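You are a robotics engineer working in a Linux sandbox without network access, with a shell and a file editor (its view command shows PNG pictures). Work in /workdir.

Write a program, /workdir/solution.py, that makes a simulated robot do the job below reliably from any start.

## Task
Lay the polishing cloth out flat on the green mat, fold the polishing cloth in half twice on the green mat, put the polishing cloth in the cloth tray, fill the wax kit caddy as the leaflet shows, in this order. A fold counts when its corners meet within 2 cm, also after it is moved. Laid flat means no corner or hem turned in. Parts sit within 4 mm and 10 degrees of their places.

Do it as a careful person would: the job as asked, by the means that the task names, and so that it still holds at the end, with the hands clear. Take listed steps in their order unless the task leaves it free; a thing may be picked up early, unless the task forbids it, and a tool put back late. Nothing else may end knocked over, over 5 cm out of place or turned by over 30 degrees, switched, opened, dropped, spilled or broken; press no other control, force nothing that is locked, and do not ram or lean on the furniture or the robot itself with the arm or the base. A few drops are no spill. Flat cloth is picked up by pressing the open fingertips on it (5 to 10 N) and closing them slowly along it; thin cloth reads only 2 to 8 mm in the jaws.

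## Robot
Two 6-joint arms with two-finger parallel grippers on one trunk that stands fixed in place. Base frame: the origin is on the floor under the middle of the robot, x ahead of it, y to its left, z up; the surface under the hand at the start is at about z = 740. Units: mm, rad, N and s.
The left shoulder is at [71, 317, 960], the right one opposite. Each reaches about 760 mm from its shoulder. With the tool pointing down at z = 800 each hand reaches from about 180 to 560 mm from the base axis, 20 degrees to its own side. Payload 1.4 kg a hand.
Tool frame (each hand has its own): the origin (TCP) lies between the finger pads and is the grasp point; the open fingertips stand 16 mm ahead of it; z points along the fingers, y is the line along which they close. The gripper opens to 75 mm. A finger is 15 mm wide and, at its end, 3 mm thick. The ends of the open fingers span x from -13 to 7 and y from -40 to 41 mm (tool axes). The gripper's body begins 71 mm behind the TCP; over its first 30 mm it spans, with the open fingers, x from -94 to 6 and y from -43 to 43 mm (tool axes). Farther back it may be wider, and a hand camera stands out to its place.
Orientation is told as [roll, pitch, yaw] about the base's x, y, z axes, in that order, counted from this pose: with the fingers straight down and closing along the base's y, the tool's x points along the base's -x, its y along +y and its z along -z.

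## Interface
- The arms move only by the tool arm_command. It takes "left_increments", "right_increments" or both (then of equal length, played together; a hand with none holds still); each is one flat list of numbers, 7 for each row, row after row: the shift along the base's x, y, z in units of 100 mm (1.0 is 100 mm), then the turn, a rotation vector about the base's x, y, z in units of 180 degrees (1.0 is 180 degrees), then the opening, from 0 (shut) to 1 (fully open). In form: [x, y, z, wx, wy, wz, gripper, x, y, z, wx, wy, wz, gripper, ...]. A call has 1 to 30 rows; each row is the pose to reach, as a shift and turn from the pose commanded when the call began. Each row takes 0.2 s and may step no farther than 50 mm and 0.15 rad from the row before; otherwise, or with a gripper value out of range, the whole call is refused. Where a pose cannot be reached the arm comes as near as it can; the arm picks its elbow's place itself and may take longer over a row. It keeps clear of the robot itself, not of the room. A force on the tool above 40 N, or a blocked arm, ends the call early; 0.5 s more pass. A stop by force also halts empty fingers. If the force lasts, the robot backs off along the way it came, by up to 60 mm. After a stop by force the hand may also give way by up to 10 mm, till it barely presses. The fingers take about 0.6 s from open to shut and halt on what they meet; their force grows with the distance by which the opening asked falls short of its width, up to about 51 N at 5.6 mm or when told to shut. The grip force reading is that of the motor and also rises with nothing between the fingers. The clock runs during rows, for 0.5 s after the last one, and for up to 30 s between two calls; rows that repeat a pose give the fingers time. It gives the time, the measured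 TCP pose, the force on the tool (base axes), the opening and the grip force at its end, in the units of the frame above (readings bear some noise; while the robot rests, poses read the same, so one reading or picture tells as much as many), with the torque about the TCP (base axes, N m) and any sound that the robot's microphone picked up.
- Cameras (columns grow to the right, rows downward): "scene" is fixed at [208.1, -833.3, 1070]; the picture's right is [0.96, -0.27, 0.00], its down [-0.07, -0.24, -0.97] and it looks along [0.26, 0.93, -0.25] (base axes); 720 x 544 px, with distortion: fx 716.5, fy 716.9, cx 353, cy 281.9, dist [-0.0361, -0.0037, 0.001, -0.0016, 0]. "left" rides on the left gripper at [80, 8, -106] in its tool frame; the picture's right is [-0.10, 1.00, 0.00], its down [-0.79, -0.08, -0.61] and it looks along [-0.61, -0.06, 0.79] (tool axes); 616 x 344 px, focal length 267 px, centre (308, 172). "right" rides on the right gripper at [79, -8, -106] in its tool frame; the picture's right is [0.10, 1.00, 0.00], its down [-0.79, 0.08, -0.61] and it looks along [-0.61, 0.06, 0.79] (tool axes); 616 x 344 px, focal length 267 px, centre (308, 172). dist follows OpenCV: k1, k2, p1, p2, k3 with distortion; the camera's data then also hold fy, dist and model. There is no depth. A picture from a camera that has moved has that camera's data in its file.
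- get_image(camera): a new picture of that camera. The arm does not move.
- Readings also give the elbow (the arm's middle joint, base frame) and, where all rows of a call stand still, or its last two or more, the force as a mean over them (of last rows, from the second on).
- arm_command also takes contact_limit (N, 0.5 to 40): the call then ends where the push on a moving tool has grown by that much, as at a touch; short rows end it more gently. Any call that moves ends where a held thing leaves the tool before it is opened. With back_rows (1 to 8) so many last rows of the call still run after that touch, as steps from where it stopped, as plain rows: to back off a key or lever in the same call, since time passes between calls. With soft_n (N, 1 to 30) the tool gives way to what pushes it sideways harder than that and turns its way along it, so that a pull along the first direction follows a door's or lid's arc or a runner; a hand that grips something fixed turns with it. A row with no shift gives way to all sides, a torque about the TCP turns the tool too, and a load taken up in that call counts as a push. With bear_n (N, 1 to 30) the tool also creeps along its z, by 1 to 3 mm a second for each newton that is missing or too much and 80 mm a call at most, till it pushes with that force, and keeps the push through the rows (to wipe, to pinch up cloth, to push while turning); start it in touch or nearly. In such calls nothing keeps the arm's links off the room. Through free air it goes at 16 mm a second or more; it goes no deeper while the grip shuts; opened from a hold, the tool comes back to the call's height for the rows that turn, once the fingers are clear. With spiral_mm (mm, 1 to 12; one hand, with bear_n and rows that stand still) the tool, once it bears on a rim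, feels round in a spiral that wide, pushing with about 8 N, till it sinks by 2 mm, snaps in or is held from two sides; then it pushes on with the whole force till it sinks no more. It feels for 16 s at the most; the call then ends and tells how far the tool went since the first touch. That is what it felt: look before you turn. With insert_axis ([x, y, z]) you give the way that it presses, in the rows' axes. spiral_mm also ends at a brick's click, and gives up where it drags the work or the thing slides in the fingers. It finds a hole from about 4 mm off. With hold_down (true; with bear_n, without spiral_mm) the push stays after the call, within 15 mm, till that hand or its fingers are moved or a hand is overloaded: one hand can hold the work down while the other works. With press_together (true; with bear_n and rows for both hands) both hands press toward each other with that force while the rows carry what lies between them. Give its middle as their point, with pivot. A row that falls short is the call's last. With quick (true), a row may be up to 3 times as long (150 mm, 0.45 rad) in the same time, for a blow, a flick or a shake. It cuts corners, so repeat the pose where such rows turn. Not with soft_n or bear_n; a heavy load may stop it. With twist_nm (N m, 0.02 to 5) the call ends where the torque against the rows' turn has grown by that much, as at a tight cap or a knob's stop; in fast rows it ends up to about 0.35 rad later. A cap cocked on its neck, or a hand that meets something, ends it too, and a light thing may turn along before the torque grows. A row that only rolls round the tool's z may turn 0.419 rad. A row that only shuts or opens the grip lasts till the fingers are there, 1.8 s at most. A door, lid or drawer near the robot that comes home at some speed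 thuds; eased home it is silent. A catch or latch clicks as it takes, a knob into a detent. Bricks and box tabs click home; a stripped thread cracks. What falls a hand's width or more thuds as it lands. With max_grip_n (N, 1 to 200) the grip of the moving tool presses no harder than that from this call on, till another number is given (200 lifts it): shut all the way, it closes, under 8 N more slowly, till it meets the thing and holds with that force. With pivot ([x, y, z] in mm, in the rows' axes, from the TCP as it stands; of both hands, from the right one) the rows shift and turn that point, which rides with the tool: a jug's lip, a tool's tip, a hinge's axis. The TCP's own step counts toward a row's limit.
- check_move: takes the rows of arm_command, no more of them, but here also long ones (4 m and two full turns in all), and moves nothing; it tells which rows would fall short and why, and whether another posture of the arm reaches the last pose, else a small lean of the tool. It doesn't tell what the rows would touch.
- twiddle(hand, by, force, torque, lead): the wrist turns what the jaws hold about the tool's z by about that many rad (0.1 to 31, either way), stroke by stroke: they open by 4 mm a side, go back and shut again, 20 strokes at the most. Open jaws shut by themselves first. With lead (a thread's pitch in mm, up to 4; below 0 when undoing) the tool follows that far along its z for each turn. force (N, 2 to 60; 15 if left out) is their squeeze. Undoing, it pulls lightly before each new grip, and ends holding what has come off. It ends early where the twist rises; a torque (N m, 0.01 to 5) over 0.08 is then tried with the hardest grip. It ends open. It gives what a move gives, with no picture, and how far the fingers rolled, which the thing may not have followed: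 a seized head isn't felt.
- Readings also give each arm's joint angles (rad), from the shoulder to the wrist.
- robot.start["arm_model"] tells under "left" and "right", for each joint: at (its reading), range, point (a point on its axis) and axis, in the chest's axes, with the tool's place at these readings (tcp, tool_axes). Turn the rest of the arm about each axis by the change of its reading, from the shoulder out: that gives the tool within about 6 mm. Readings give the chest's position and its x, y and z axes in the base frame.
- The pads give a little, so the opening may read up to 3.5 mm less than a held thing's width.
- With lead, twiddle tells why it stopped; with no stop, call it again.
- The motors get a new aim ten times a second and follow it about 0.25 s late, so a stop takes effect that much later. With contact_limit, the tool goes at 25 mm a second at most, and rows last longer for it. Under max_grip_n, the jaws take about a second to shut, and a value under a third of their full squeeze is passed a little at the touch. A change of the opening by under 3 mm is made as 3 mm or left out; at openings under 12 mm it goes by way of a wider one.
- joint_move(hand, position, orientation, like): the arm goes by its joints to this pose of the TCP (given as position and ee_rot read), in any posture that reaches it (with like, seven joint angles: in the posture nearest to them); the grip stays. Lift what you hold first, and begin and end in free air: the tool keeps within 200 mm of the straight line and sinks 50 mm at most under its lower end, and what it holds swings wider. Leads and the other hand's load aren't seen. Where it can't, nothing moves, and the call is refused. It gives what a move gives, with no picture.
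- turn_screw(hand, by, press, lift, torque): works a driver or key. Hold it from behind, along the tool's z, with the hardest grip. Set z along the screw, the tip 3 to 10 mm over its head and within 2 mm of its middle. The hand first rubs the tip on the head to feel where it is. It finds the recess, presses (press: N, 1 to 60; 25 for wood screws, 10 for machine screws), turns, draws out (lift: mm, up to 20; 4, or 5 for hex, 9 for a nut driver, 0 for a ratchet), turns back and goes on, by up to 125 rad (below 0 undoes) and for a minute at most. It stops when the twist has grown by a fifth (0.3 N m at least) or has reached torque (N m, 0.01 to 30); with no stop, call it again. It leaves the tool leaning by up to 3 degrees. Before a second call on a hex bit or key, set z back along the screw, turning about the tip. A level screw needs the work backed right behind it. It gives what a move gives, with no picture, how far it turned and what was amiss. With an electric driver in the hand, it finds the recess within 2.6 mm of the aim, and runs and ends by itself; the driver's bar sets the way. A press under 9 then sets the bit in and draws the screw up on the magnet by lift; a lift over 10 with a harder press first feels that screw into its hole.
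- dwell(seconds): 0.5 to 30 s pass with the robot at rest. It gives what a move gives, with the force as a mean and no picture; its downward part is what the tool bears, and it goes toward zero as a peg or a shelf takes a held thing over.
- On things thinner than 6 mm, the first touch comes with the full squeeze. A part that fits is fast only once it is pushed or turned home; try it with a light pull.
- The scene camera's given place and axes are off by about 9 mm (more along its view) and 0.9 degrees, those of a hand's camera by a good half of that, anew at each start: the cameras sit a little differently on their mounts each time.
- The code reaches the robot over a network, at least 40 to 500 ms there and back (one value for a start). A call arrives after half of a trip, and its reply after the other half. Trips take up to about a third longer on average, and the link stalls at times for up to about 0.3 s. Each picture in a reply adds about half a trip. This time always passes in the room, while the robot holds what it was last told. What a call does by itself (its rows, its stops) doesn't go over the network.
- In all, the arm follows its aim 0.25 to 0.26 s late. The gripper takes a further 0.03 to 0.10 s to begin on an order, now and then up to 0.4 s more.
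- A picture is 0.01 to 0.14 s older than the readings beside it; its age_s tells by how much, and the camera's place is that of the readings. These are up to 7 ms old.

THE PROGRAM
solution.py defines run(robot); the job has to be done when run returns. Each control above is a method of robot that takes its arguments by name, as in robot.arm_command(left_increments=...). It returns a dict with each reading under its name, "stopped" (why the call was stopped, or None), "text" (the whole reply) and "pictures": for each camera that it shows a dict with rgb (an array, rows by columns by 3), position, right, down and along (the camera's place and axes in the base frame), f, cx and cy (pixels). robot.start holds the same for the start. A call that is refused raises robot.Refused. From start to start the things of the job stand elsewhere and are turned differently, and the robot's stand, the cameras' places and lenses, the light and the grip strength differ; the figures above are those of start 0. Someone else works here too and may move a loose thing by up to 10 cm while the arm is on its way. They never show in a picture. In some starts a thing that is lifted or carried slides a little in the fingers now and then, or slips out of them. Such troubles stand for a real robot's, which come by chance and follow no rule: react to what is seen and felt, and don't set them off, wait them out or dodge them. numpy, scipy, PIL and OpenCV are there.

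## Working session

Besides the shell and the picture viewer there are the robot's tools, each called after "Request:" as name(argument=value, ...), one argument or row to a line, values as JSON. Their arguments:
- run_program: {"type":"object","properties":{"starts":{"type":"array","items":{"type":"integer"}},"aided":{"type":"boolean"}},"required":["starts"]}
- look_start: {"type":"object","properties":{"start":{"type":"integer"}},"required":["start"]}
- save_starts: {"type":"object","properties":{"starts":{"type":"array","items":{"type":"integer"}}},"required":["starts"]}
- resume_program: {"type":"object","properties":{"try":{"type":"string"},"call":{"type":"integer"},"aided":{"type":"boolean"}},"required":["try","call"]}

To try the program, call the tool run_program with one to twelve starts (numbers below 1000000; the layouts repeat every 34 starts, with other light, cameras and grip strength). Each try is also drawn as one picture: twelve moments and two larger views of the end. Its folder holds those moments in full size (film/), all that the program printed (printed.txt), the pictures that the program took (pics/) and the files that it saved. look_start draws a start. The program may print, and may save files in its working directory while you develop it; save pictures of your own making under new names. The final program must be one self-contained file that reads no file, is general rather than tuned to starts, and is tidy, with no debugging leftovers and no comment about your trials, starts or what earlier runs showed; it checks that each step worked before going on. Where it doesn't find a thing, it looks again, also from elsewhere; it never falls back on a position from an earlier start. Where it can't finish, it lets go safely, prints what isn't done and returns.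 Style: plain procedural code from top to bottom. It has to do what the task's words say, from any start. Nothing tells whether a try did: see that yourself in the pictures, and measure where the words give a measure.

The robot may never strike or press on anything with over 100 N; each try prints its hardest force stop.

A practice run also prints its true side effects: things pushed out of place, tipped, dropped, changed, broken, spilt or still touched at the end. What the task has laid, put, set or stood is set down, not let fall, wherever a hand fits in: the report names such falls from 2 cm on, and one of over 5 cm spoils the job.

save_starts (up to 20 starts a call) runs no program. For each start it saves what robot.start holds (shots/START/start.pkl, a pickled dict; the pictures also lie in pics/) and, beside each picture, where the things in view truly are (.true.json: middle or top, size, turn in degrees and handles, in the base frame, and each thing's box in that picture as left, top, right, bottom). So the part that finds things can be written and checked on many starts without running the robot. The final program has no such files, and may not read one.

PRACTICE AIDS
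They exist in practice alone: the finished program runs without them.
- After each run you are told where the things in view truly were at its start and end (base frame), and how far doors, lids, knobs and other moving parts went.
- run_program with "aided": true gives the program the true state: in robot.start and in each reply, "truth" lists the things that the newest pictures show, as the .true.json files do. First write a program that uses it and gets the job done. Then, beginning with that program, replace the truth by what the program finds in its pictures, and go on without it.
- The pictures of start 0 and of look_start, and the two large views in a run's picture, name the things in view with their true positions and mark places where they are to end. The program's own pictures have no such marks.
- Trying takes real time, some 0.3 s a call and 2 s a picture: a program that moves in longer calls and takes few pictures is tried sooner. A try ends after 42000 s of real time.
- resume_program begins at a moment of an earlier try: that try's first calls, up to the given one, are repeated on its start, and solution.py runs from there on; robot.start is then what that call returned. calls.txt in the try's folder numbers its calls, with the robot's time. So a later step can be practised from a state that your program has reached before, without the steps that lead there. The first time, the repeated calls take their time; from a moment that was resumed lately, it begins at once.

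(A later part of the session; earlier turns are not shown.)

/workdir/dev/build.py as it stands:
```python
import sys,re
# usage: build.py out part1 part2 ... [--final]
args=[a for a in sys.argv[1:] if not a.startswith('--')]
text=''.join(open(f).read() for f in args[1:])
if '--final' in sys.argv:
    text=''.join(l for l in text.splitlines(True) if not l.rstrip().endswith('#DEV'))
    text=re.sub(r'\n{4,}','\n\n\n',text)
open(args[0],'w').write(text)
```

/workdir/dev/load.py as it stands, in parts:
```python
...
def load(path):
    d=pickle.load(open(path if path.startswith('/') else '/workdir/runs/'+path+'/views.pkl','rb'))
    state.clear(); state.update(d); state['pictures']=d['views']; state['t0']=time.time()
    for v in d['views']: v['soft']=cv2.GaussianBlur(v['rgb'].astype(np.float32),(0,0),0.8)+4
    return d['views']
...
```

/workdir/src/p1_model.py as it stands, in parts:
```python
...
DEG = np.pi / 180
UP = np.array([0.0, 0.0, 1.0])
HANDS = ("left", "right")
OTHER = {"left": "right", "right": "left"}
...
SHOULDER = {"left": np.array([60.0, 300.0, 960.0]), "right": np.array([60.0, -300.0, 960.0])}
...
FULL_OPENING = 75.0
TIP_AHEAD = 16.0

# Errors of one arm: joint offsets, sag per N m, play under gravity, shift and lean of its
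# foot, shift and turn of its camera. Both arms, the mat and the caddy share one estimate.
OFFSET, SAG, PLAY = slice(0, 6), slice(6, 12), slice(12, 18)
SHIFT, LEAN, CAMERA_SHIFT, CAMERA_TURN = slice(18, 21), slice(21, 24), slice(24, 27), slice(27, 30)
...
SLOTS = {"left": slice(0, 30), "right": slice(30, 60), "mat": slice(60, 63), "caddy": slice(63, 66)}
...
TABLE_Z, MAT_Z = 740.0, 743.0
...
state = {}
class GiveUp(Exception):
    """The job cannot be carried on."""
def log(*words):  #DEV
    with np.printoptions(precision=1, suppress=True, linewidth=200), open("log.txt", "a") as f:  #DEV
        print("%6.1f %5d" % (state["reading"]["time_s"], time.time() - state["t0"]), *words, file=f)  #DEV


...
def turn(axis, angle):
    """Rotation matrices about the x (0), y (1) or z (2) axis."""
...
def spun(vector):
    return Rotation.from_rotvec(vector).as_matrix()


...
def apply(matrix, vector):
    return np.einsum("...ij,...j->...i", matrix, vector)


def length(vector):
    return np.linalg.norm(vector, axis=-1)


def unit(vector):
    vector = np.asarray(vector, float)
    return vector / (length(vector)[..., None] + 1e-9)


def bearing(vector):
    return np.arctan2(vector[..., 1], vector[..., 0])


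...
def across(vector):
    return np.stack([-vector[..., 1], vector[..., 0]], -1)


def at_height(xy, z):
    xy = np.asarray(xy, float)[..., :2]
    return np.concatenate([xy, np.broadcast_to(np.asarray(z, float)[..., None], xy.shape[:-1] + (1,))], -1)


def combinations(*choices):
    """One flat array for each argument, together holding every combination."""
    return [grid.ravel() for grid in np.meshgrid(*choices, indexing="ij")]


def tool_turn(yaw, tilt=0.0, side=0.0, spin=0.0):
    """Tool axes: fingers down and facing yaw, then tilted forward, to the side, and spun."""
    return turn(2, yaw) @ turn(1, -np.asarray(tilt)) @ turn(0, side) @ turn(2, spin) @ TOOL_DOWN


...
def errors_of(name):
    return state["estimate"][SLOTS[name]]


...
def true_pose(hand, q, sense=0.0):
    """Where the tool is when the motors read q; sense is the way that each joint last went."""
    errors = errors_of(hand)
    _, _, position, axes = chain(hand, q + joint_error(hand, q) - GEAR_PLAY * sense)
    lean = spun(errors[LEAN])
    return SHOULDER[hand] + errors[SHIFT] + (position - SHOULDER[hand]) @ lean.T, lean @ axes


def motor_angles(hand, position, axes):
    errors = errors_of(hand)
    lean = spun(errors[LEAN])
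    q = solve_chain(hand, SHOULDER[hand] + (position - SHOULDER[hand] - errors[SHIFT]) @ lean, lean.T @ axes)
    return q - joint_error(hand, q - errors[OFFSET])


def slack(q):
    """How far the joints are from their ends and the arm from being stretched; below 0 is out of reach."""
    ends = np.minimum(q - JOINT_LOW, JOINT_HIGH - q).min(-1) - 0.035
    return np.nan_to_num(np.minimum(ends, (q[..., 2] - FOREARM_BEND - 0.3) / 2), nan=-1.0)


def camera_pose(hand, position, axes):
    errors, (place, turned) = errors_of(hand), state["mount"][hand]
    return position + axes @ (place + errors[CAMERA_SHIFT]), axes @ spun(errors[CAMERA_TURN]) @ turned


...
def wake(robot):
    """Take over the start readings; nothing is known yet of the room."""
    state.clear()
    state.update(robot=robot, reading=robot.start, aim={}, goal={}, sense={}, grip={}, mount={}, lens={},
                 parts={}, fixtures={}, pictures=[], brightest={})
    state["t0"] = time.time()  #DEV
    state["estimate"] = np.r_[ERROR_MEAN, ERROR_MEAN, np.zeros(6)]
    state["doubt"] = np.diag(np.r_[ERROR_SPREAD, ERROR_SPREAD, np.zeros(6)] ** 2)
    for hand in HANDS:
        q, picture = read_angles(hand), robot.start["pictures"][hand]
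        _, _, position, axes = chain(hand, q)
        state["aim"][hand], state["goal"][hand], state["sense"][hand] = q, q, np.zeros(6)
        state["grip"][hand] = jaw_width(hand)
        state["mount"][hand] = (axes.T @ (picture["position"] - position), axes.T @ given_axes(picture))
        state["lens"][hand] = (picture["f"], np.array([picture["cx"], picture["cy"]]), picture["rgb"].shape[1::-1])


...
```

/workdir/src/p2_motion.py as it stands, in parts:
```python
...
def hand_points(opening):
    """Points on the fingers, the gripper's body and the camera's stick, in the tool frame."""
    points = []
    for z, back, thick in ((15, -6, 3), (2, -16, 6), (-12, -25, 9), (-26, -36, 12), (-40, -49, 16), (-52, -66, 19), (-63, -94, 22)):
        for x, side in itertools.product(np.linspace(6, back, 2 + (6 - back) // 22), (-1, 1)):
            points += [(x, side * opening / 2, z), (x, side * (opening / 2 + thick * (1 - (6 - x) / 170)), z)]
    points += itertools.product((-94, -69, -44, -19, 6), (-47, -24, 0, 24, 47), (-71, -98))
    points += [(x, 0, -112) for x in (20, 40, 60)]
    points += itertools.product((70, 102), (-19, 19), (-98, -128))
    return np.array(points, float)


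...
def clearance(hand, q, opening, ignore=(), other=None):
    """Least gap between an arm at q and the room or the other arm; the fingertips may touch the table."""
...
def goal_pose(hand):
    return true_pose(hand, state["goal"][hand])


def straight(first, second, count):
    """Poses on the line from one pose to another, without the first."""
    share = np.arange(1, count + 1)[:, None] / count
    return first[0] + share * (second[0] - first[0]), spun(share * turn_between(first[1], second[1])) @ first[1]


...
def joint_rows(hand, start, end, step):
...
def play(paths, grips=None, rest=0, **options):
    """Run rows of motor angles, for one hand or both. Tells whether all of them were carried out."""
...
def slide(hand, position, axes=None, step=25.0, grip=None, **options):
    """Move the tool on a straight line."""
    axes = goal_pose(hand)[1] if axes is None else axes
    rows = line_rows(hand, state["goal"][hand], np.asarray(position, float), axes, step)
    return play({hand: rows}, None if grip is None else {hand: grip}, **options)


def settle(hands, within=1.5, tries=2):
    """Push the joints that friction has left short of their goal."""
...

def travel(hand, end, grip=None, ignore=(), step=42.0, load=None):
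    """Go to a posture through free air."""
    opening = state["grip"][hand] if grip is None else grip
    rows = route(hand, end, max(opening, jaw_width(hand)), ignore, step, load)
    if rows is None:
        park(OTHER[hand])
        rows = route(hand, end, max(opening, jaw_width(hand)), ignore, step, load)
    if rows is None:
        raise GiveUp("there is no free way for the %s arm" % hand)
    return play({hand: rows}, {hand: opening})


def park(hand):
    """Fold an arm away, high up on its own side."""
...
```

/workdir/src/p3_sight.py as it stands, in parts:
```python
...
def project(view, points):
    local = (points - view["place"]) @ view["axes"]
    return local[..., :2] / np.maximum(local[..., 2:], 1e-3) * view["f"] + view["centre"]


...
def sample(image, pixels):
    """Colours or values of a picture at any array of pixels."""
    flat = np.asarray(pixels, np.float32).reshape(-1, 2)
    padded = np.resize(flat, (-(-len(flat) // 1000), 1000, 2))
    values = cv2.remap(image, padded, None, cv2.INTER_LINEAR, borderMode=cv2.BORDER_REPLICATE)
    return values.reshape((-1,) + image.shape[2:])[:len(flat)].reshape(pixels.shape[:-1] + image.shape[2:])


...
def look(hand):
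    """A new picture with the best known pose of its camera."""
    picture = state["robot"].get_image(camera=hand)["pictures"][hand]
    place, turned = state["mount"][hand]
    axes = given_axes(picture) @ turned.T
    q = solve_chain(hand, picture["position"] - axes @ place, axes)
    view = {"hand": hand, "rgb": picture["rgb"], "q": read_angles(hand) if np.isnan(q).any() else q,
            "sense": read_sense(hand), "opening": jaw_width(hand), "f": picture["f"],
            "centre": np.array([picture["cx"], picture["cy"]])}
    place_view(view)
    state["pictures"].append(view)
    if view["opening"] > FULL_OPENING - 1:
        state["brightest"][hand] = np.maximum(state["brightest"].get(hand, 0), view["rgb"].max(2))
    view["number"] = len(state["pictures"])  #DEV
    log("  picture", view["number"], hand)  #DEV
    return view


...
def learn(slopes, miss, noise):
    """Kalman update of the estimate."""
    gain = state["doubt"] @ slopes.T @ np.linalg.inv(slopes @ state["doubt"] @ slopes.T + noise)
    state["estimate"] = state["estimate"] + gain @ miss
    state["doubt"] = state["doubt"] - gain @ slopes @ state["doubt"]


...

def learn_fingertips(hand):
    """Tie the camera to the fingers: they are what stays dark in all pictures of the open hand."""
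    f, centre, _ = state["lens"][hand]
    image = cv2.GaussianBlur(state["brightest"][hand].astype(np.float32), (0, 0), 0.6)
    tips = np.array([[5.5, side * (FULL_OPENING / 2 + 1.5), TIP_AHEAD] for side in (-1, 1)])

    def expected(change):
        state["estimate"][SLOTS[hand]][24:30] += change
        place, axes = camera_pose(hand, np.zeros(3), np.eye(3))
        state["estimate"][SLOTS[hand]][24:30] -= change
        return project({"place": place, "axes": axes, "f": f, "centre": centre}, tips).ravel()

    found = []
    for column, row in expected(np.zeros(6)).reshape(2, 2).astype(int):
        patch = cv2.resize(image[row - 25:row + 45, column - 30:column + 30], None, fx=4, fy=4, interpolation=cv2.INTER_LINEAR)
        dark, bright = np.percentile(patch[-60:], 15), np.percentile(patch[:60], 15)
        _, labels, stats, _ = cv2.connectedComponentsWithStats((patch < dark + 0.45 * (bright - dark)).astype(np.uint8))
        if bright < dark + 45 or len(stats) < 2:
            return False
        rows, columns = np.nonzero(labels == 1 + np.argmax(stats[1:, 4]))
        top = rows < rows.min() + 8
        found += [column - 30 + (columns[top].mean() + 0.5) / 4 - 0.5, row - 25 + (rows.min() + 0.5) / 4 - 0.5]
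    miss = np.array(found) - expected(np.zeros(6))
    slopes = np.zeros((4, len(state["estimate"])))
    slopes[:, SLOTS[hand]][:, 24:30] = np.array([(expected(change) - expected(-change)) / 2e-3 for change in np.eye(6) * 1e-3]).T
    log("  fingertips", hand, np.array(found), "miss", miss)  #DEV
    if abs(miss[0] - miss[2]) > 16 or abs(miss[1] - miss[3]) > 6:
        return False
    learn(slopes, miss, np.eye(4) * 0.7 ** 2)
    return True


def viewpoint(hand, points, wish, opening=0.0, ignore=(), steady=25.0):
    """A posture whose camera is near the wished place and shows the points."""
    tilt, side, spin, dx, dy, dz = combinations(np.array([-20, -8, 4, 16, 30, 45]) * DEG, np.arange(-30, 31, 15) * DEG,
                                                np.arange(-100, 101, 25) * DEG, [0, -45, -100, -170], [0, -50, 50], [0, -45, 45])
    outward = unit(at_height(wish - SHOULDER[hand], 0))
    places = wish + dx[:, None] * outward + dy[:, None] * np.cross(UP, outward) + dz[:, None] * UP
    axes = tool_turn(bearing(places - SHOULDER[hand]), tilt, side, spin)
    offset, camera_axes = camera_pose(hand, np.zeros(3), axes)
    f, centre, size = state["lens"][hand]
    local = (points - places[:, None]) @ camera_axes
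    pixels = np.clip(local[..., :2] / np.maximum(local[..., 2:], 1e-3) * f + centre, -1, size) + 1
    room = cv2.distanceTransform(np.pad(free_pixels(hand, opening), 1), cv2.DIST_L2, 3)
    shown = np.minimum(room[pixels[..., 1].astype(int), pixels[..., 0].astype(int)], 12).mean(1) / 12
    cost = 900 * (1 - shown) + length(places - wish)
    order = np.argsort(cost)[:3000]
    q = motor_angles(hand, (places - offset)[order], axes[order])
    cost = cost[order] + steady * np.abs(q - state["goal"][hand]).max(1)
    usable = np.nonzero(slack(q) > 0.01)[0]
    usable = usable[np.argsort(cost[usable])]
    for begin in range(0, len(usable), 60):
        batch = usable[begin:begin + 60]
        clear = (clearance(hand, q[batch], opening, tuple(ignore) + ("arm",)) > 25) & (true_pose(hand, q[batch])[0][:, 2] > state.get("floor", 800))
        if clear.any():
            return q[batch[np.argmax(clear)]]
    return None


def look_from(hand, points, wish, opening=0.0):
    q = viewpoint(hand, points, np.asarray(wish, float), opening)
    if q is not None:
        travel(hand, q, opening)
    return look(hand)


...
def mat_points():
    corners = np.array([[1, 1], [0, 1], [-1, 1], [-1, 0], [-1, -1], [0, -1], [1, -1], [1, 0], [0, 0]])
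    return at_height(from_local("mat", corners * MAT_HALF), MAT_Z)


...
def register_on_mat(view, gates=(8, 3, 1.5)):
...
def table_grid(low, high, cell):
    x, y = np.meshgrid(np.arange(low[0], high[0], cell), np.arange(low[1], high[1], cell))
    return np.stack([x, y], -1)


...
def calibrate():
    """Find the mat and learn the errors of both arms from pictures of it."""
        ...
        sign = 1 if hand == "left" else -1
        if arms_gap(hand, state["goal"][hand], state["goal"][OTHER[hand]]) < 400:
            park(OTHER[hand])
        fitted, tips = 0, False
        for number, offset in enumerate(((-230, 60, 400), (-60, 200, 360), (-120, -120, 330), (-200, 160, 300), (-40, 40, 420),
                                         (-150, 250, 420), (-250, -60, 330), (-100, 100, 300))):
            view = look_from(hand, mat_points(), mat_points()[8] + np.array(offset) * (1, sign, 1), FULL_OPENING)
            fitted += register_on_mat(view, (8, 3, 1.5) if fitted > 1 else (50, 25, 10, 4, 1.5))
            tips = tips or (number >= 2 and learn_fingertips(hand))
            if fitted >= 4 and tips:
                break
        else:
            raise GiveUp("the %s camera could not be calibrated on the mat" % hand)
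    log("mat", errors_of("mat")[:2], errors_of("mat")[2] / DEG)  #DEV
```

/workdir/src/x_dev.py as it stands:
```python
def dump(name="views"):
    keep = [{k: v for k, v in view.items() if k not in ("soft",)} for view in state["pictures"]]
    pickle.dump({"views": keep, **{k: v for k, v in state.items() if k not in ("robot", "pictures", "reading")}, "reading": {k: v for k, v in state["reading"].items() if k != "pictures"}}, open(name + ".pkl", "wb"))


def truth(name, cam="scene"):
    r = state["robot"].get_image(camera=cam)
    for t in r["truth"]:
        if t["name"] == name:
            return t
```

```bash
cd /workdir && python3 - <<'E'
import re
s=open('src/p3_sight.py').read()
a=s.index('def learn_fingertips'); b=s.index('def viewpoint')
s=s[:a]+'''def learn_fingertips(hand):
    """Tie the camera to the fingers, whose outline is the same in all pictures of the open hand."""
    f, centre, _ = state["lens"][hand]
    images = [view["soft"] for view in state["pictures"] if view["hand"] == hand and view["opening"] > FULL_OPENING - 1]
    profile = FINGER_PROFILE[:4]
    outline = np.vstack([np.c_[np.full(4, 5.5), profile[:, 2], profile[:, 0]][::-1], [5.5, 0, TIP_AHEAD],
                         np.c_[profile[:, 1], np.zeros(4), profile[:, 0]]]) + (0, FULL_OPENING / 2, 0)
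    outline = np.vstack([np.linspace(a, b, 5, endpoint=False) for a, b in zip(outline, outline[1:])])

    def expected(points, change=np.zeros(6)):
        kept = state["estimate"].copy()
        errors_of(hand)[CAMERA_SHIFT.start:] += change
        place, axes = camera_pose(hand, np.zeros(3), np.eye(3))
        state["estimate"] = kept
        return project({"place": place, "axes": axes, "f": f, "centre": centre}, points)

    miss = []
    for side in (-1, 1):
        pixels = expected(outline * (1, side, 1))
        normals = unit(across(np.gradient(pixels, axis=0)))
        shift = np.zeros(2)
        for span, step in ((22, 1.0), (1.5, 0.25)):
            shifts = shift + table_grid((-span, -span), (span + step, span + step), step).reshape(-1, 2)
            spots = pixels + shifts[:, None]
            contrast = sum(np.sqrt(length(sample(image, spots + normals) - sample(image, spots - normals))) for image in images)
            shift = shifts[np.argmax(contrast.mean(1))]
        miss += list(shift)
    tips = np.array([[0, side * (FULL_OPENING / 2 + 2), 5.0] for side in (-1, 1)])
    slopes = np.zeros((4, len(state["estimate"])))
    slopes[:, SLOTS[hand]][:, CAMERA_SHIFT.start:] = np.array([(expected(tips, change) - expected(tips)).ravel() * 1e3 for change in np.eye(6) * 1e-3]).T
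    log("  fingertips", hand, "miss", np.array(miss))  #DEV
    if abs(miss[0] - miss[2]) > 20 or abs(miss[1] - miss[3]) > 6:
        return False
    learn(slopes, np.array(miss), np.eye(4) * 0.7 ** 2)
    return True


'''+s[b:]
s=s.replace('''    if view["opening"] > FULL_OPENING - 1:
        state["brightest"][hand] = np.maximum(state["brightest"].get(hand, 0), view["rgb"].max(2))
''','')
s=s.replace("tips = tips or (number >= 2 and learn_fingertips(hand))","tips = tips or (number >= 3 and learn_fingertips(hand))")
open('src/p3_sight.py','w').write(s)
s=open('src/p1_model.py').read()
s=s.replace(", brightest={}","")
s=s.replace("TIP_AHEAD = 16.0\n",'''TIP_AHEAD = 16.0
# A finger from its tip on: z in the tool frame, x of its curved back, its thickness.
FINGER_PROFILE = np.array([[16, -6.5, 3], [5, -15, 4.6], [-5, -22.3, 6.5], [-12, -26, 8.2], [-26, -36, 14],
                           [-40, -49, 20], [-52, -66, 23], [-63, -94, 24]])
''')
open('src/p1_model.py','w').write(s)
s=open('src/p2_motion.py').read()
s=s.replace("for z, back, thick in ((15, -6, 3), (2, -16, 6), (-12, -25, 9), (-26, -36, 12), (-40, -49, 16), (-52, -66, 19), (-63, -94, 22)):","for z, back, thick in FINGER_PROFILE:")
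s=s.replace("2 + (6 - back) // 22)","2 + int(6 - back) // 22)")
s=s.replace('''def travel(''','''def carry_rows(hand, start, positions, end_axes=None, exact_end=False, opening=0.0, ignore=()):
    """Rows that take the TCP through the positions, the tool tilted outward as far as the arm needs; or None."""
    axes = true_pose(hand, start)[1]
    end_axes = axes if end_axes is None else end_axes
    turned = straight((np.zeros(3), axes), (np.zeros(3), end_axes), len(positions))[1]
    tilts = np.arange(-45, 86, 2.5) * DEG
    level = int(np.argmin(np.abs(tilts)))
    pitch_axis = np.cross(unit(at_height(positions - SHOULDER[hand], 0)), UP)
    extra = spun((tilts[:, None] * pitch_axis[:, None]).reshape(-1, 3)).reshape(len(positions), -1, 3, 3)
    options = motor_angles(hand, positions[:, None], extra @ turned[:, None])
    gap = clearance(hand, options, opening, tuple(ignore) + ("arm",))
    cost = np.where((slack(options) > 0) & (gap > 0), tilts ** 2 + (np.maximum(20 - gap, 0) / 10) ** 2, np.inf)
    jump = np.abs(np.arange(len(tilts))[:, None] - np.arange(len(tilts)))
    jump = np.where(jump <= 2, 0.02 * jump ** 2, np.inf)
    total, came_from = jump[level] + cost[0], []
    for row_cost in cost[1:]:
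        came_from.append(np.argmin(total + jump, 1))
        total = np.min(total + jump, 1) + row_cost
    chosen = [level if exact_end else int(np.argmin(total))]
    if not np.isfinite(total[chosen[0]]):
        return None
    for links in came_from[::-1]:
        chosen.append(links[chosen[-1]])
    return options[np.arange(len(positions)), chosen[::-1]]


def paced(hand, start, rows):
    """The rows, with more put in where one would step or turn too far."""
    rows = np.vstack([start, rows])
    return np.vstack([joint_rows(hand, a, b, 44.0) for a, b in zip(rows, rows[1:])])


def polyline(points, step):
    """Evenly spaced positions along the points, without the first."""
    points = np.asarray(points, float)
    way = np.r_[0, np.cumsum(length(np.diff(points, axis=0)))]
    marks = np.linspace(0, way[-1], max(1, int(np.ceil(way[-1] / step))) + 1)[1:]
    return np.stack([np.interp(marks, way, points[:, k]) for k in range(points.shape[1])], -1)


def travel(''')
open('src/p2_motion.py','w').write(s)
E
cat >> src/x_dev.py <<'E'
SHAPES = {"polish bottle": [(21, 115)], "glass rinse bottle": [(19, 110)], "tire gel bottle": [(17, 100)], "detailing brush": [(13, 129), (35, 30)],
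          "car wax tin": [(28, 46)], "buffing pad": [(23, 55)], "waxing pad": [(23, 55)]}


def true_room():
    x, y, yaw = errors_of("mat")
    things = {t["name"]: t for t in state["robot"].start["truth"]}
    for name, shape in SHAPES.items():
        if name in things:
            state["parts"][name] = {"xy": np.array(things[name]["centre"][:2]), "foot": 740.0, "shape": shape}
    state["fixtures"]["tray"] = (np.array([x, y - 355, 754]), np.eye(3), np.array([128, 113, 14.0]))
    state["fixtures"]["leaflet"] = (np.array([x + 228 + 65 + 40, y - 30, 872 - 20]), turn(1, 0.46), np.array([45, 260, 150.0]))


def cloth_truth(tag=""):
    t = None
    for cam in ("scene", "right", "left"):
        t = t or truth("polishing cloth", cam)
    if t is None:
        return None
    c = np.array(t["own_corners"])
    log("TRUTH", tag, c.astype(int).tolist(), "open", t["lies_open"], "top", t["top_z"], "sides", length(c - np.roll(c, 1, 0)))
    state.setdefault("truths", []).append((len(state["pictures"]), tag, t))
    return t


E
cat > dev/e4.py <<'E'
def pinch_posture(hand, xy, yaw, opening, leeway=0.0, z=MAT_Z):
    change, flip, tilt = combinations(np.linspace(-leeway, leeway, 7), [0, np.pi], np.arange(-20, 43, 4) * DEG)
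    axes = tool_turn(yaw + change + flip, tilt)
    touch = np.c_[5.5 * np.clip(tilt * 20, -1, 1), 0 * tilt, 0 * tilt + TIP_AHEAD]
    positions = at_height(xy, z) - apply(axes, touch)
    q, above, below = (motor_angles(hand, positions + rise * UP, axes) for rise in (0, 45, -10))
    gap = clearance(hand, q, opening, ("arm",))
    cost = np.abs(tilt) + np.abs(change) + 0.15 * np.abs(q[:, 5]) + np.maximum(25 - gap, 0) / 25
    cost[(np.minimum(slack(above), slack(below)) < 0.01) | (gap < 8)] = np.inf
    best = np.argmin(cost)
    return (cost[best], positions[best], axes[best]) if np.isfinite(cost[best]) else None


def pinch(hand, plan, opening, depth=7.0, hover=45.0):
    _, position, axes = plan
    travel(hand, motor_angles(hand, position + hover * UP, axes), opening)
    slide(hand, position + 14 * UP, axes, 16)
    settle([hand], 2.5, 1)
    slide(hand, position - depth * UP, axes, 8)
    look(hand)
    play({}, {hand: np.linspace(opening, 0, int(opening / 10) + 2)[1:]})
    look(hand)


def carry(hand, points, step=28.0, end_axes=None, exact_end=False):
    rows = carry_rows(hand, state["goal"][hand], polyline([goal_pose(hand)[0], *points], step), end_axes, exact_end)
    if rows is None:
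        raise GiveUp("no way to carry %s" % (points,))
    return play({hand: paced(hand, state["goal"][hand], rows)})


def overview(hand):
    v = look_from(hand, mat_points(), mat_points()[8] + np.array([-40, 0, 380]))
    register_on_mat(v)
    v["overview"] = True
    return v


def run(robot):
    wake(robot)
    try:
        calibrate()
        true_room()
        state["floor"] = 870
        middle = mat_points()[8]
        offset = middle - [t for t in robot.start["truth"] if t["name"] == "green mat"][0]["top"]
        hand = "left" if middle[1] > 20 else "right"
        park(OTHER[hand])
        variant = int(robot.start["right_position"][0] * 10) % 2
        t = cloth_truth("start")
        xy = np.array(t["centre"]) + offset
        pinch(hand, pinch_posture(hand, xy, bearing(xy - SHOULDER[hand]), 75, 0.5, MAT_Z + 8), 75, 0, 80)
        way = np.array([0, -1.0, 0]) if hand == "left" else np.array([0, 1.0, 0])
        for cycle in range(2):
            here = goal_pose(hand)[0]
            start = middle - way * (110 if cycle == 0 else 170) + (-20, 0, 0)
            height = 330 if cycle == 0 else 420
            carry(hand, [here + 120 * UP, start + height * UP], 35)
            t = cloth_truth("hanging")
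            c = np.array(t["own_corners"]); low = np.argmin(c[:, 2]); hang = goal_pose(hand)[0][2] - c[low, 2]
            log("hang", hang, low)
            state["reading"] = robot.dwell(seconds=0.5)
            look(hand)
            end = start + way * (hang - 5) + 25 * UP
            carry(hand, [start + (hang - 5) * UP, start + way * hang * 0.6 + hang * 0.38 * UP, end], 30, tool_turn(bearing(end - SHOULDER[hand]) + state["goal"][hand][5]))
            play({}, {hand: [25, 50]})
            slide(hand, goal_pose(hand)[0] + 70 * UP + way * 20, None, 30)
            overview(hand)
            t = cloth_truth("laid")
            if cycle == 1:
                break
            c = np.array(t["own_corners"]) + offset
            inward = unit((np.array(t["centre"]) + offset - c[low])[:2])
            xy = c[low, :2] + inward * 22
            log("variant", variant)
            plan = pinch_posture(hand, xy, bearing(inward) + variant * np.pi / 2, 45, 0.3)
            pinch(hand, plan, 45)
            way = -way
    finally:
        dump()
E
python3 dev/build.py solution.py src/p1_model.py src/p2_motion.py src/p3_sight.py src/x_dev.py dev/e4.py
cat > dev/t2.py <<'E'
from load import *
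for run in ('005_start1','005_start22','005_start7','005_start2'):
    V=load(run)
    for h in HANDS:
        learn_fingertips(h)
    state['reading']['time_s']=0
print(open('/tmp/log.txt').read()[-700:])
for run in ('005_start1','005_start22'):
    V=load(run); mid=mat_points()[8]
    for hand in HANDS:
        t=time.time(); plan=pinch_posture(hand,mid+(-50,0,0),0.3,45,.3); print(plan and plan[0],time.time()-t)
        if plan:
            q=motor_angles(hand,plan[1],plan[2]); t=time.time(); rows=carry_rows(hand,q,polyline([plan[1],plan[1]+120*UP,mid+(0,100,420)],35)); print(None if rows is None else np.degrees(rows[[0,-1]]),time.time()-t)
E
cd dev && python3 t2.py
```

```text
.0     0   picture 1 left
   0.0     0   picture 2 right
   0.0     0   picture 1 left
   0.0     0   picture 2 right
   0.0     0   picture 1 left
   0.0     0   picture 2 right
   0.0     0   picture 1 left
   0.0     0   picture 2 right
  60.7     0   fingertips left miss [ 0.2 -0.5 -0.5 -0.2]
  60.7     0   fingertips right miss [ 0.2  0.   0.2 -0.8]
  52.9     0   fingertips left miss [-0.5 -1.2 -0.2 -0.2]
  52.9     0   fingertips right miss [ 0.8 -0.5  0.2 -0.2]
  41.6     0   fingertips left miss [ 0.5  0.2 -0.8  0.2]
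  41.6     0   fingertips right miss [0.5 0.2 0.  0.2]
  42.6     0   fingertips left miss [ 0.  -0.5 -0.5 -0.2]
  42.6     0   fingertips right miss [0.8 0.8 0.5 0.8]

None 0.018500089645385742
0.010227621113427723 0.011374473571777344
[[14.9 50.3 77.  57.  -0.5  3.9]
 [23.3 26.5 40.4 67.2  0.6 -5.3]] 0.034798383712768555
0.05843049244309436 0.013739585876464844
[[ -6.2  34.9 104.6  41.4   1.1  22.3]
 [  7.9  17.8  43.5  84.1   0.7   8.3]] 0.03767991065979004
None 0.019945859909057617
```

```bash
cd /workdir; ls; ls src dev runs
```

```text
dev
pics
runs
shots
solution.py
src
start0
view
dev:
build.py
cal1.py
cal2.py
cal3.py
e1.py
e2.py
e3.py
e4.py
fric.py
kin.py
lib0.py
lib1.py
load.py
mont.py
summary.py
summary2.py
t1.py
t2.py
tips.py

runs:
003_start0
004_start0
004_start4
004_start6
004_start9
005_start1
005_start2
005_start22
005_start7

src:
p1_model.py
p2_motion.py
p3_sight.py
x_dev.py
```

```bash
cd /workdir; cat src/p1_model.py
```

```text
"""Spread, fold and stow the polishing cloth, then fill the wax kit caddy.

Lengths are in mm and angles in rad, in the base frame. Poses are true poses: the errors of
the arms and of the hand cameras are estimated from the mat, the caddy and the fingertips.
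"""
import itertools
import pickle, time  #DEV

import cv2
import numpy as np
from scipy.ndimage import map_coordinates
from scipy.optimize import least_squares
from scipy.spatial.transform import Rotation

DEG = np.pi / 180
UP = np.array([0.0, 0.0, 1.0])
HANDS = ("left", "right")
OTHER = {"left": "right", "right": "left"}

# The robot.
SHOULDER = {"left": np.array([60.0, 300.0, 960.0]), "right": np.array([60.0, -300.0, 960.0])}
UPPER_ARM, FOREARM, FOREARM_BEND = 264.0, np.hypot(245, 60), np.arctan2(60, 245)
WRIST_TO_TCP = np.array([44.0, 0.0, 166.3])
TOOL_DOWN = np.diag([-1.0, 1.0, -1.0])
JOINT_LOW = np.array([-2.5, -1.536, 0.035, -1.536, -1.536, -2.059])
JOINT_HIGH = np.array([2.5, 2.059, 3.054, 1.536, 1.536, 2.059])
LINK_MASS = np.array([0.15, 1.47, 0.98, 0.47, 0.4, 0.7])
FRICTION_LAG = np.array([0.22, 0.42, 0.55, 0.40, 0.45, 0.40]) * DEG
GEAR_PLAY = np.array([0.15, 0.04, 0.02, 0.02, 0.07, 0.05]) * DEG
FULL_OPENING = 75.0
TIP_AHEAD = 16.0
# A finger from its tip on: z in the tool frame, x of its curved back, its thickness.
FINGER_PROFILE = np.array([[16, -6.5, 3], [5, -15, 4.6], [-5, -22.3, 6.5], [-12, -26, 8.2], [-26, -36, 14],
                           [-40, -49, 20], [-52, -66, 23], [-63, -94, 24]])

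# Errors of one arm: joint offsets, sag per N m, play under gravity, shift and lean of its
# foot, shift and turn of its camera. Both arms, the mat and the caddy share one estimate.
OFFSET, SAG, PLAY = slice(0, 6), slice(6, 12), slice(12, 18)
SHIFT, LEAN, CAMERA_SHIFT, CAMERA_TURN = slice(18, 21), slice(21, 24), slice(24, 27), slice(27, 30)
ERROR_MEAN = np.r_[np.zeros(6), np.array([0, .03, .1, .2, 0, 0, 0, 0, 0, .1, .1, .35]) * DEG, np.zeros(12)]
ERROR_SPREAD = np.r_[np.array([.7, 1, 1.5, 2, 2, 2.5, 0, .1, .15, .4, .3, 0, 0, .05, .08, .2, .15, .3]) * DEG,
                     7, 3, 3, .3 * DEG, .6 * DEG, 0, 3.5, 3.5, 3.5, np.full(3, .45 * DEG)]
SLOTS = {"left": slice(0, 30), "right": slice(30, 60), "mat": slice(60, 63), "caddy": slice(63, 66)}

# The things of the job.
TABLE_Z, MAT_Z = 740.0, 743.0
MAT_HALF = np.array([180.0, 210.0])

state = {}


class GiveUp(Exception):
    """The job cannot be carried on."""


def log(*words):  #DEV
    with np.printoptions(precision=1, suppress=True, linewidth=200), open("log.txt", "a") as f:  #DEV
        print("%6.1f %5d" % (state["reading"]["time_s"], time.time() - state["t0"]), *words, file=f)  #DEV


# ---------------------------------------------------------------- geometry

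def turn(axis, angle):
    """Rotation matrices about the x (0), y (1) or z (2) axis."""
    angle = np.asarray(angle, float)
    matrix = np.zeros(angle.shape + (3, 3))
    i, j = (axis + 1) % 3, (axis + 2) % 3
    matrix[..., axis, axis] = 1
    matrix[..., i, i] = matrix[..., j, j] = np.cos(angle)
    matrix[..., j, i] = np.sin(angle)
    matrix[..., i, j] = -np.sin(angle)
    return matrix


def spun(vector):
    return Rotation.from_rotvec(vector).as_matrix()


def turn_between(first, second):
    return Rotation.from_matrix(second @ first.T).as_rotvec()


def apply(matrix, vector):
    return np.einsum("...ij,...j->...i", matrix, vector)


def length(vector):
    return np.linalg.norm(vector, axis=-1)


def unit(vector):
    vector = np.asarray(vector, float)
    return vector / (length(vector)[..., None] + 1e-9)


def bearing(vector):
    return np.arctan2(vector[..., 1], vector[..., 0])


def wrapped(angle):
    return (angle + np.pi) % (2 * np.pi) - np.pi


def across(vector):
    return np.stack([-vector[..., 1], vector[..., 0]], -1)


def at_height(xy, z):
    xy = np.asarray(xy, float)[..., :2]
    return np.concatenate([xy, np.broadcast_to(np.asarray(z, float)[..., None], xy.shape[:-1] + (1,))], -1)


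def combinations(*choices):
    """One flat array for each argument, together holding every combination."""
    return [grid.ravel() for grid in np.meshgrid(*choices, indexing="ij")]


def tool_turn(yaw, tilt=0.0, side=0.0, spin=0.0):
    """Tool axes: fingers down and facing yaw, then tilted forward, to the side, and spun."""
    return turn(2, yaw) @ turn(1, -np.asarray(tilt)) @ turn(0, side) @ turn(2, spin) @ TOOL_DOWN


# ---------------------------------------------------------------- arm model

def chain(hand, q):
    """Joint places, joint axes, TCP and tool axes of a flawless arm."""
    frame = turn(2, q[..., 0])
    place = SHOULDER[hand] + np.zeros(q.shape[:-1] + (3,))
    places, axes = [place], [frame[..., 2]]
    steps = (((20, 0, 0), 1, 0), ((0, 0, UPPER_ARM), 1, np.pi / 2), ((245, 0, 60), 1, np.pi / 2),
             ((0, 0, -74), 0, 0), ((0, 0, 0), 2, 0))
    for joint, (link, axis, zero) in enumerate(steps, 1):
        place = place + frame @ np.array(link, float)
        frame = frame @ turn(axis, q[..., joint] - zero)
        places.append(place)
        axes.append(frame[..., axis])
    frame = frame @ TOOL_DOWN
    return np.stack(places, -2), np.stack(axes, -2), place + frame @ WRIST_TO_TCP, frame


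def solve_chain(hand, position, axes):
    """Joint angles of a flawless arm; not a number where the pose is too far."""
    wrist = position - axes @ WRIST_TO_TCP - SHOULDER[hand]
    heading = bearing(wrist)
    rest = turn(2, -heading) @ axes @ TOOL_DOWN
    pitch = np.arctan2(rest[..., 0, 2], rest[..., 2, 2])
    out = length(wrist[..., :2]) - 20 + 74 * np.sin(pitch)
    up = wrist[..., 2] + 74 * np.cos(pitch)
    span = np.hypot(out, up)
    with np.errstate(invalid="ignore"):
        shoulder = np.arctan2(out, up) - np.arccos((UPPER_ARM ** 2 + span ** 2 - FOREARM ** 2) / (2 * UPPER_ARM * span))
        elbow = np.arccos((span ** 2 - UPPER_ARM ** 2 - FOREARM ** 2) / (2 * UPPER_ARM * FOREARM)) + FOREARM_BEND
    return np.stack([heading, shoulder, elbow, pitch - shoulder - elbow + np.pi,
                     -np.arcsin(np.clip(rest[..., 1, 2], -1, 1)), np.arctan2(rest[..., 1, 0], rest[..., 1, 1])], -1)


def gravity_torque(hand, q):
    places, axes, _, tool = chain(hand, q)
    centres = (places + np.concatenate([places[..., 1:, :], places[..., 5:, :]], -2)) / 2
    centres[..., 5, :] += tool @ np.array([5.0, 0.0, 70.0])
    weight = 9.81e-3 * LINK_MASS[:, None]
    moment = np.flip(np.cumsum(np.flip(weight * centres, -2), -2), -2) - np.cumsum(weight[::-1], 0)[::-1] * places
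    return np.sum(np.cross(UP, moment) * axes, -1)


def errors_of(name):
    return state["estimate"][SLOTS[name]]


def joint_error(hand, q):
    errors, torque = errors_of(hand), gravity_torque(hand, q)
    return errors[OFFSET] + errors[SAG] * torque + errors[PLAY] * np.tanh(torque / 0.05)


def true_pose(hand, q, sense=0.0):
    """Where the tool is when the motors read q; sense is the way that each joint last went."""
    errors = errors_of(hand)
    _, _, position, axes = chain(hand, q + joint_error(hand, q) - GEAR_PLAY * sense)
    lean = spun(errors[LEAN])
    return SHOULDER[hand] + errors[SHIFT] + (position - SHOULDER[hand]) @ lean.T, lean @ axes


def motor_angles(hand, position, axes):
    errors = errors_of(hand)
    lean = spun(errors[LEAN])
    q = solve_chain(hand, SHOULDER[hand] + (position - SHOULDER[hand] - errors[SHIFT]) @ lean, lean.T @ axes)
    return q - joint_error(hand, q - errors[OFFSET])


def slack(q):
    """How far the joints are from their ends and the arm from being stretched; below 0 is out of reach."""
    ends = np.minimum(q - JOINT_LOW, JOINT_HIGH - q).min(-1) - 0.035
    return np.nan_to_num(np.minimum(ends, (q[..., 2] - FOREARM_BEND - 0.3) / 2), nan=-1.0)


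def camera_pose(hand, position, axes):
    errors, (place, turned) = errors_of(hand), state["mount"][hand]
    return position + axes @ (place + errors[CAMERA_SHIFT]), axes @ spun(errors[CAMERA_TURN]) @ turned


def read_angles(hand):
    angles, sign = state["reading"][hand + "_joint angles"], 1 if hand == "left" else -1
    return np.array([-sign * angles[0], angles[1], angles[3], angles[4], sign * (angles[5] - np.pi / 2), sign * angles[6]])


def read_sense(hand):
    return np.tanh((state["aim"][hand] - read_angles(hand)) / 0.004)


def tool_pose(hand):
    return true_pose(hand, read_angles(hand), read_sense(hand))


def jaw_width(hand):
    return state["reading"][hand + "_grip_width"]


def wake(robot):
    """Take over the start readings; nothing is known yet of the room."""
    state.clear()
    state.update(robot=robot, reading=robot.start, aim={}, goal={}, sense={}, grip={}, mount={}, lens={},
                 parts={}, fixtures={}, pictures=[])
    state["t0"] = time.time()  #DEV
    state["estimate"] = np.r_[ERROR_MEAN, ERROR_MEAN, np.zeros(6)]
    state["doubt"] = np.diag(np.r_[ERROR_SPREAD, ERROR_SPREAD, np.zeros(6)] ** 2)
    for hand in HANDS:
        q, picture = read_angles(hand), robot.start["pictures"][hand]
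        _, _, position, axes = chain(hand, q)
        state["aim"][hand], state["goal"][hand], state["sense"][hand] = q, q, np.zeros(6)
        state["grip"][hand] = jaw_width(hand)
        state["mount"][hand] = (axes.T @ (picture["position"] - position), axes.T @ given_axes(picture))
        state["lens"][hand] = (picture["f"], np.array([picture["cx"], picture["cy"]]), picture["rgb"].shape[1::-1])


def given_axes(picture):
    return Rotation.from_matrix(np.array([picture["right"], picture["down"], picture["along"]]).T).as_matrix()
```

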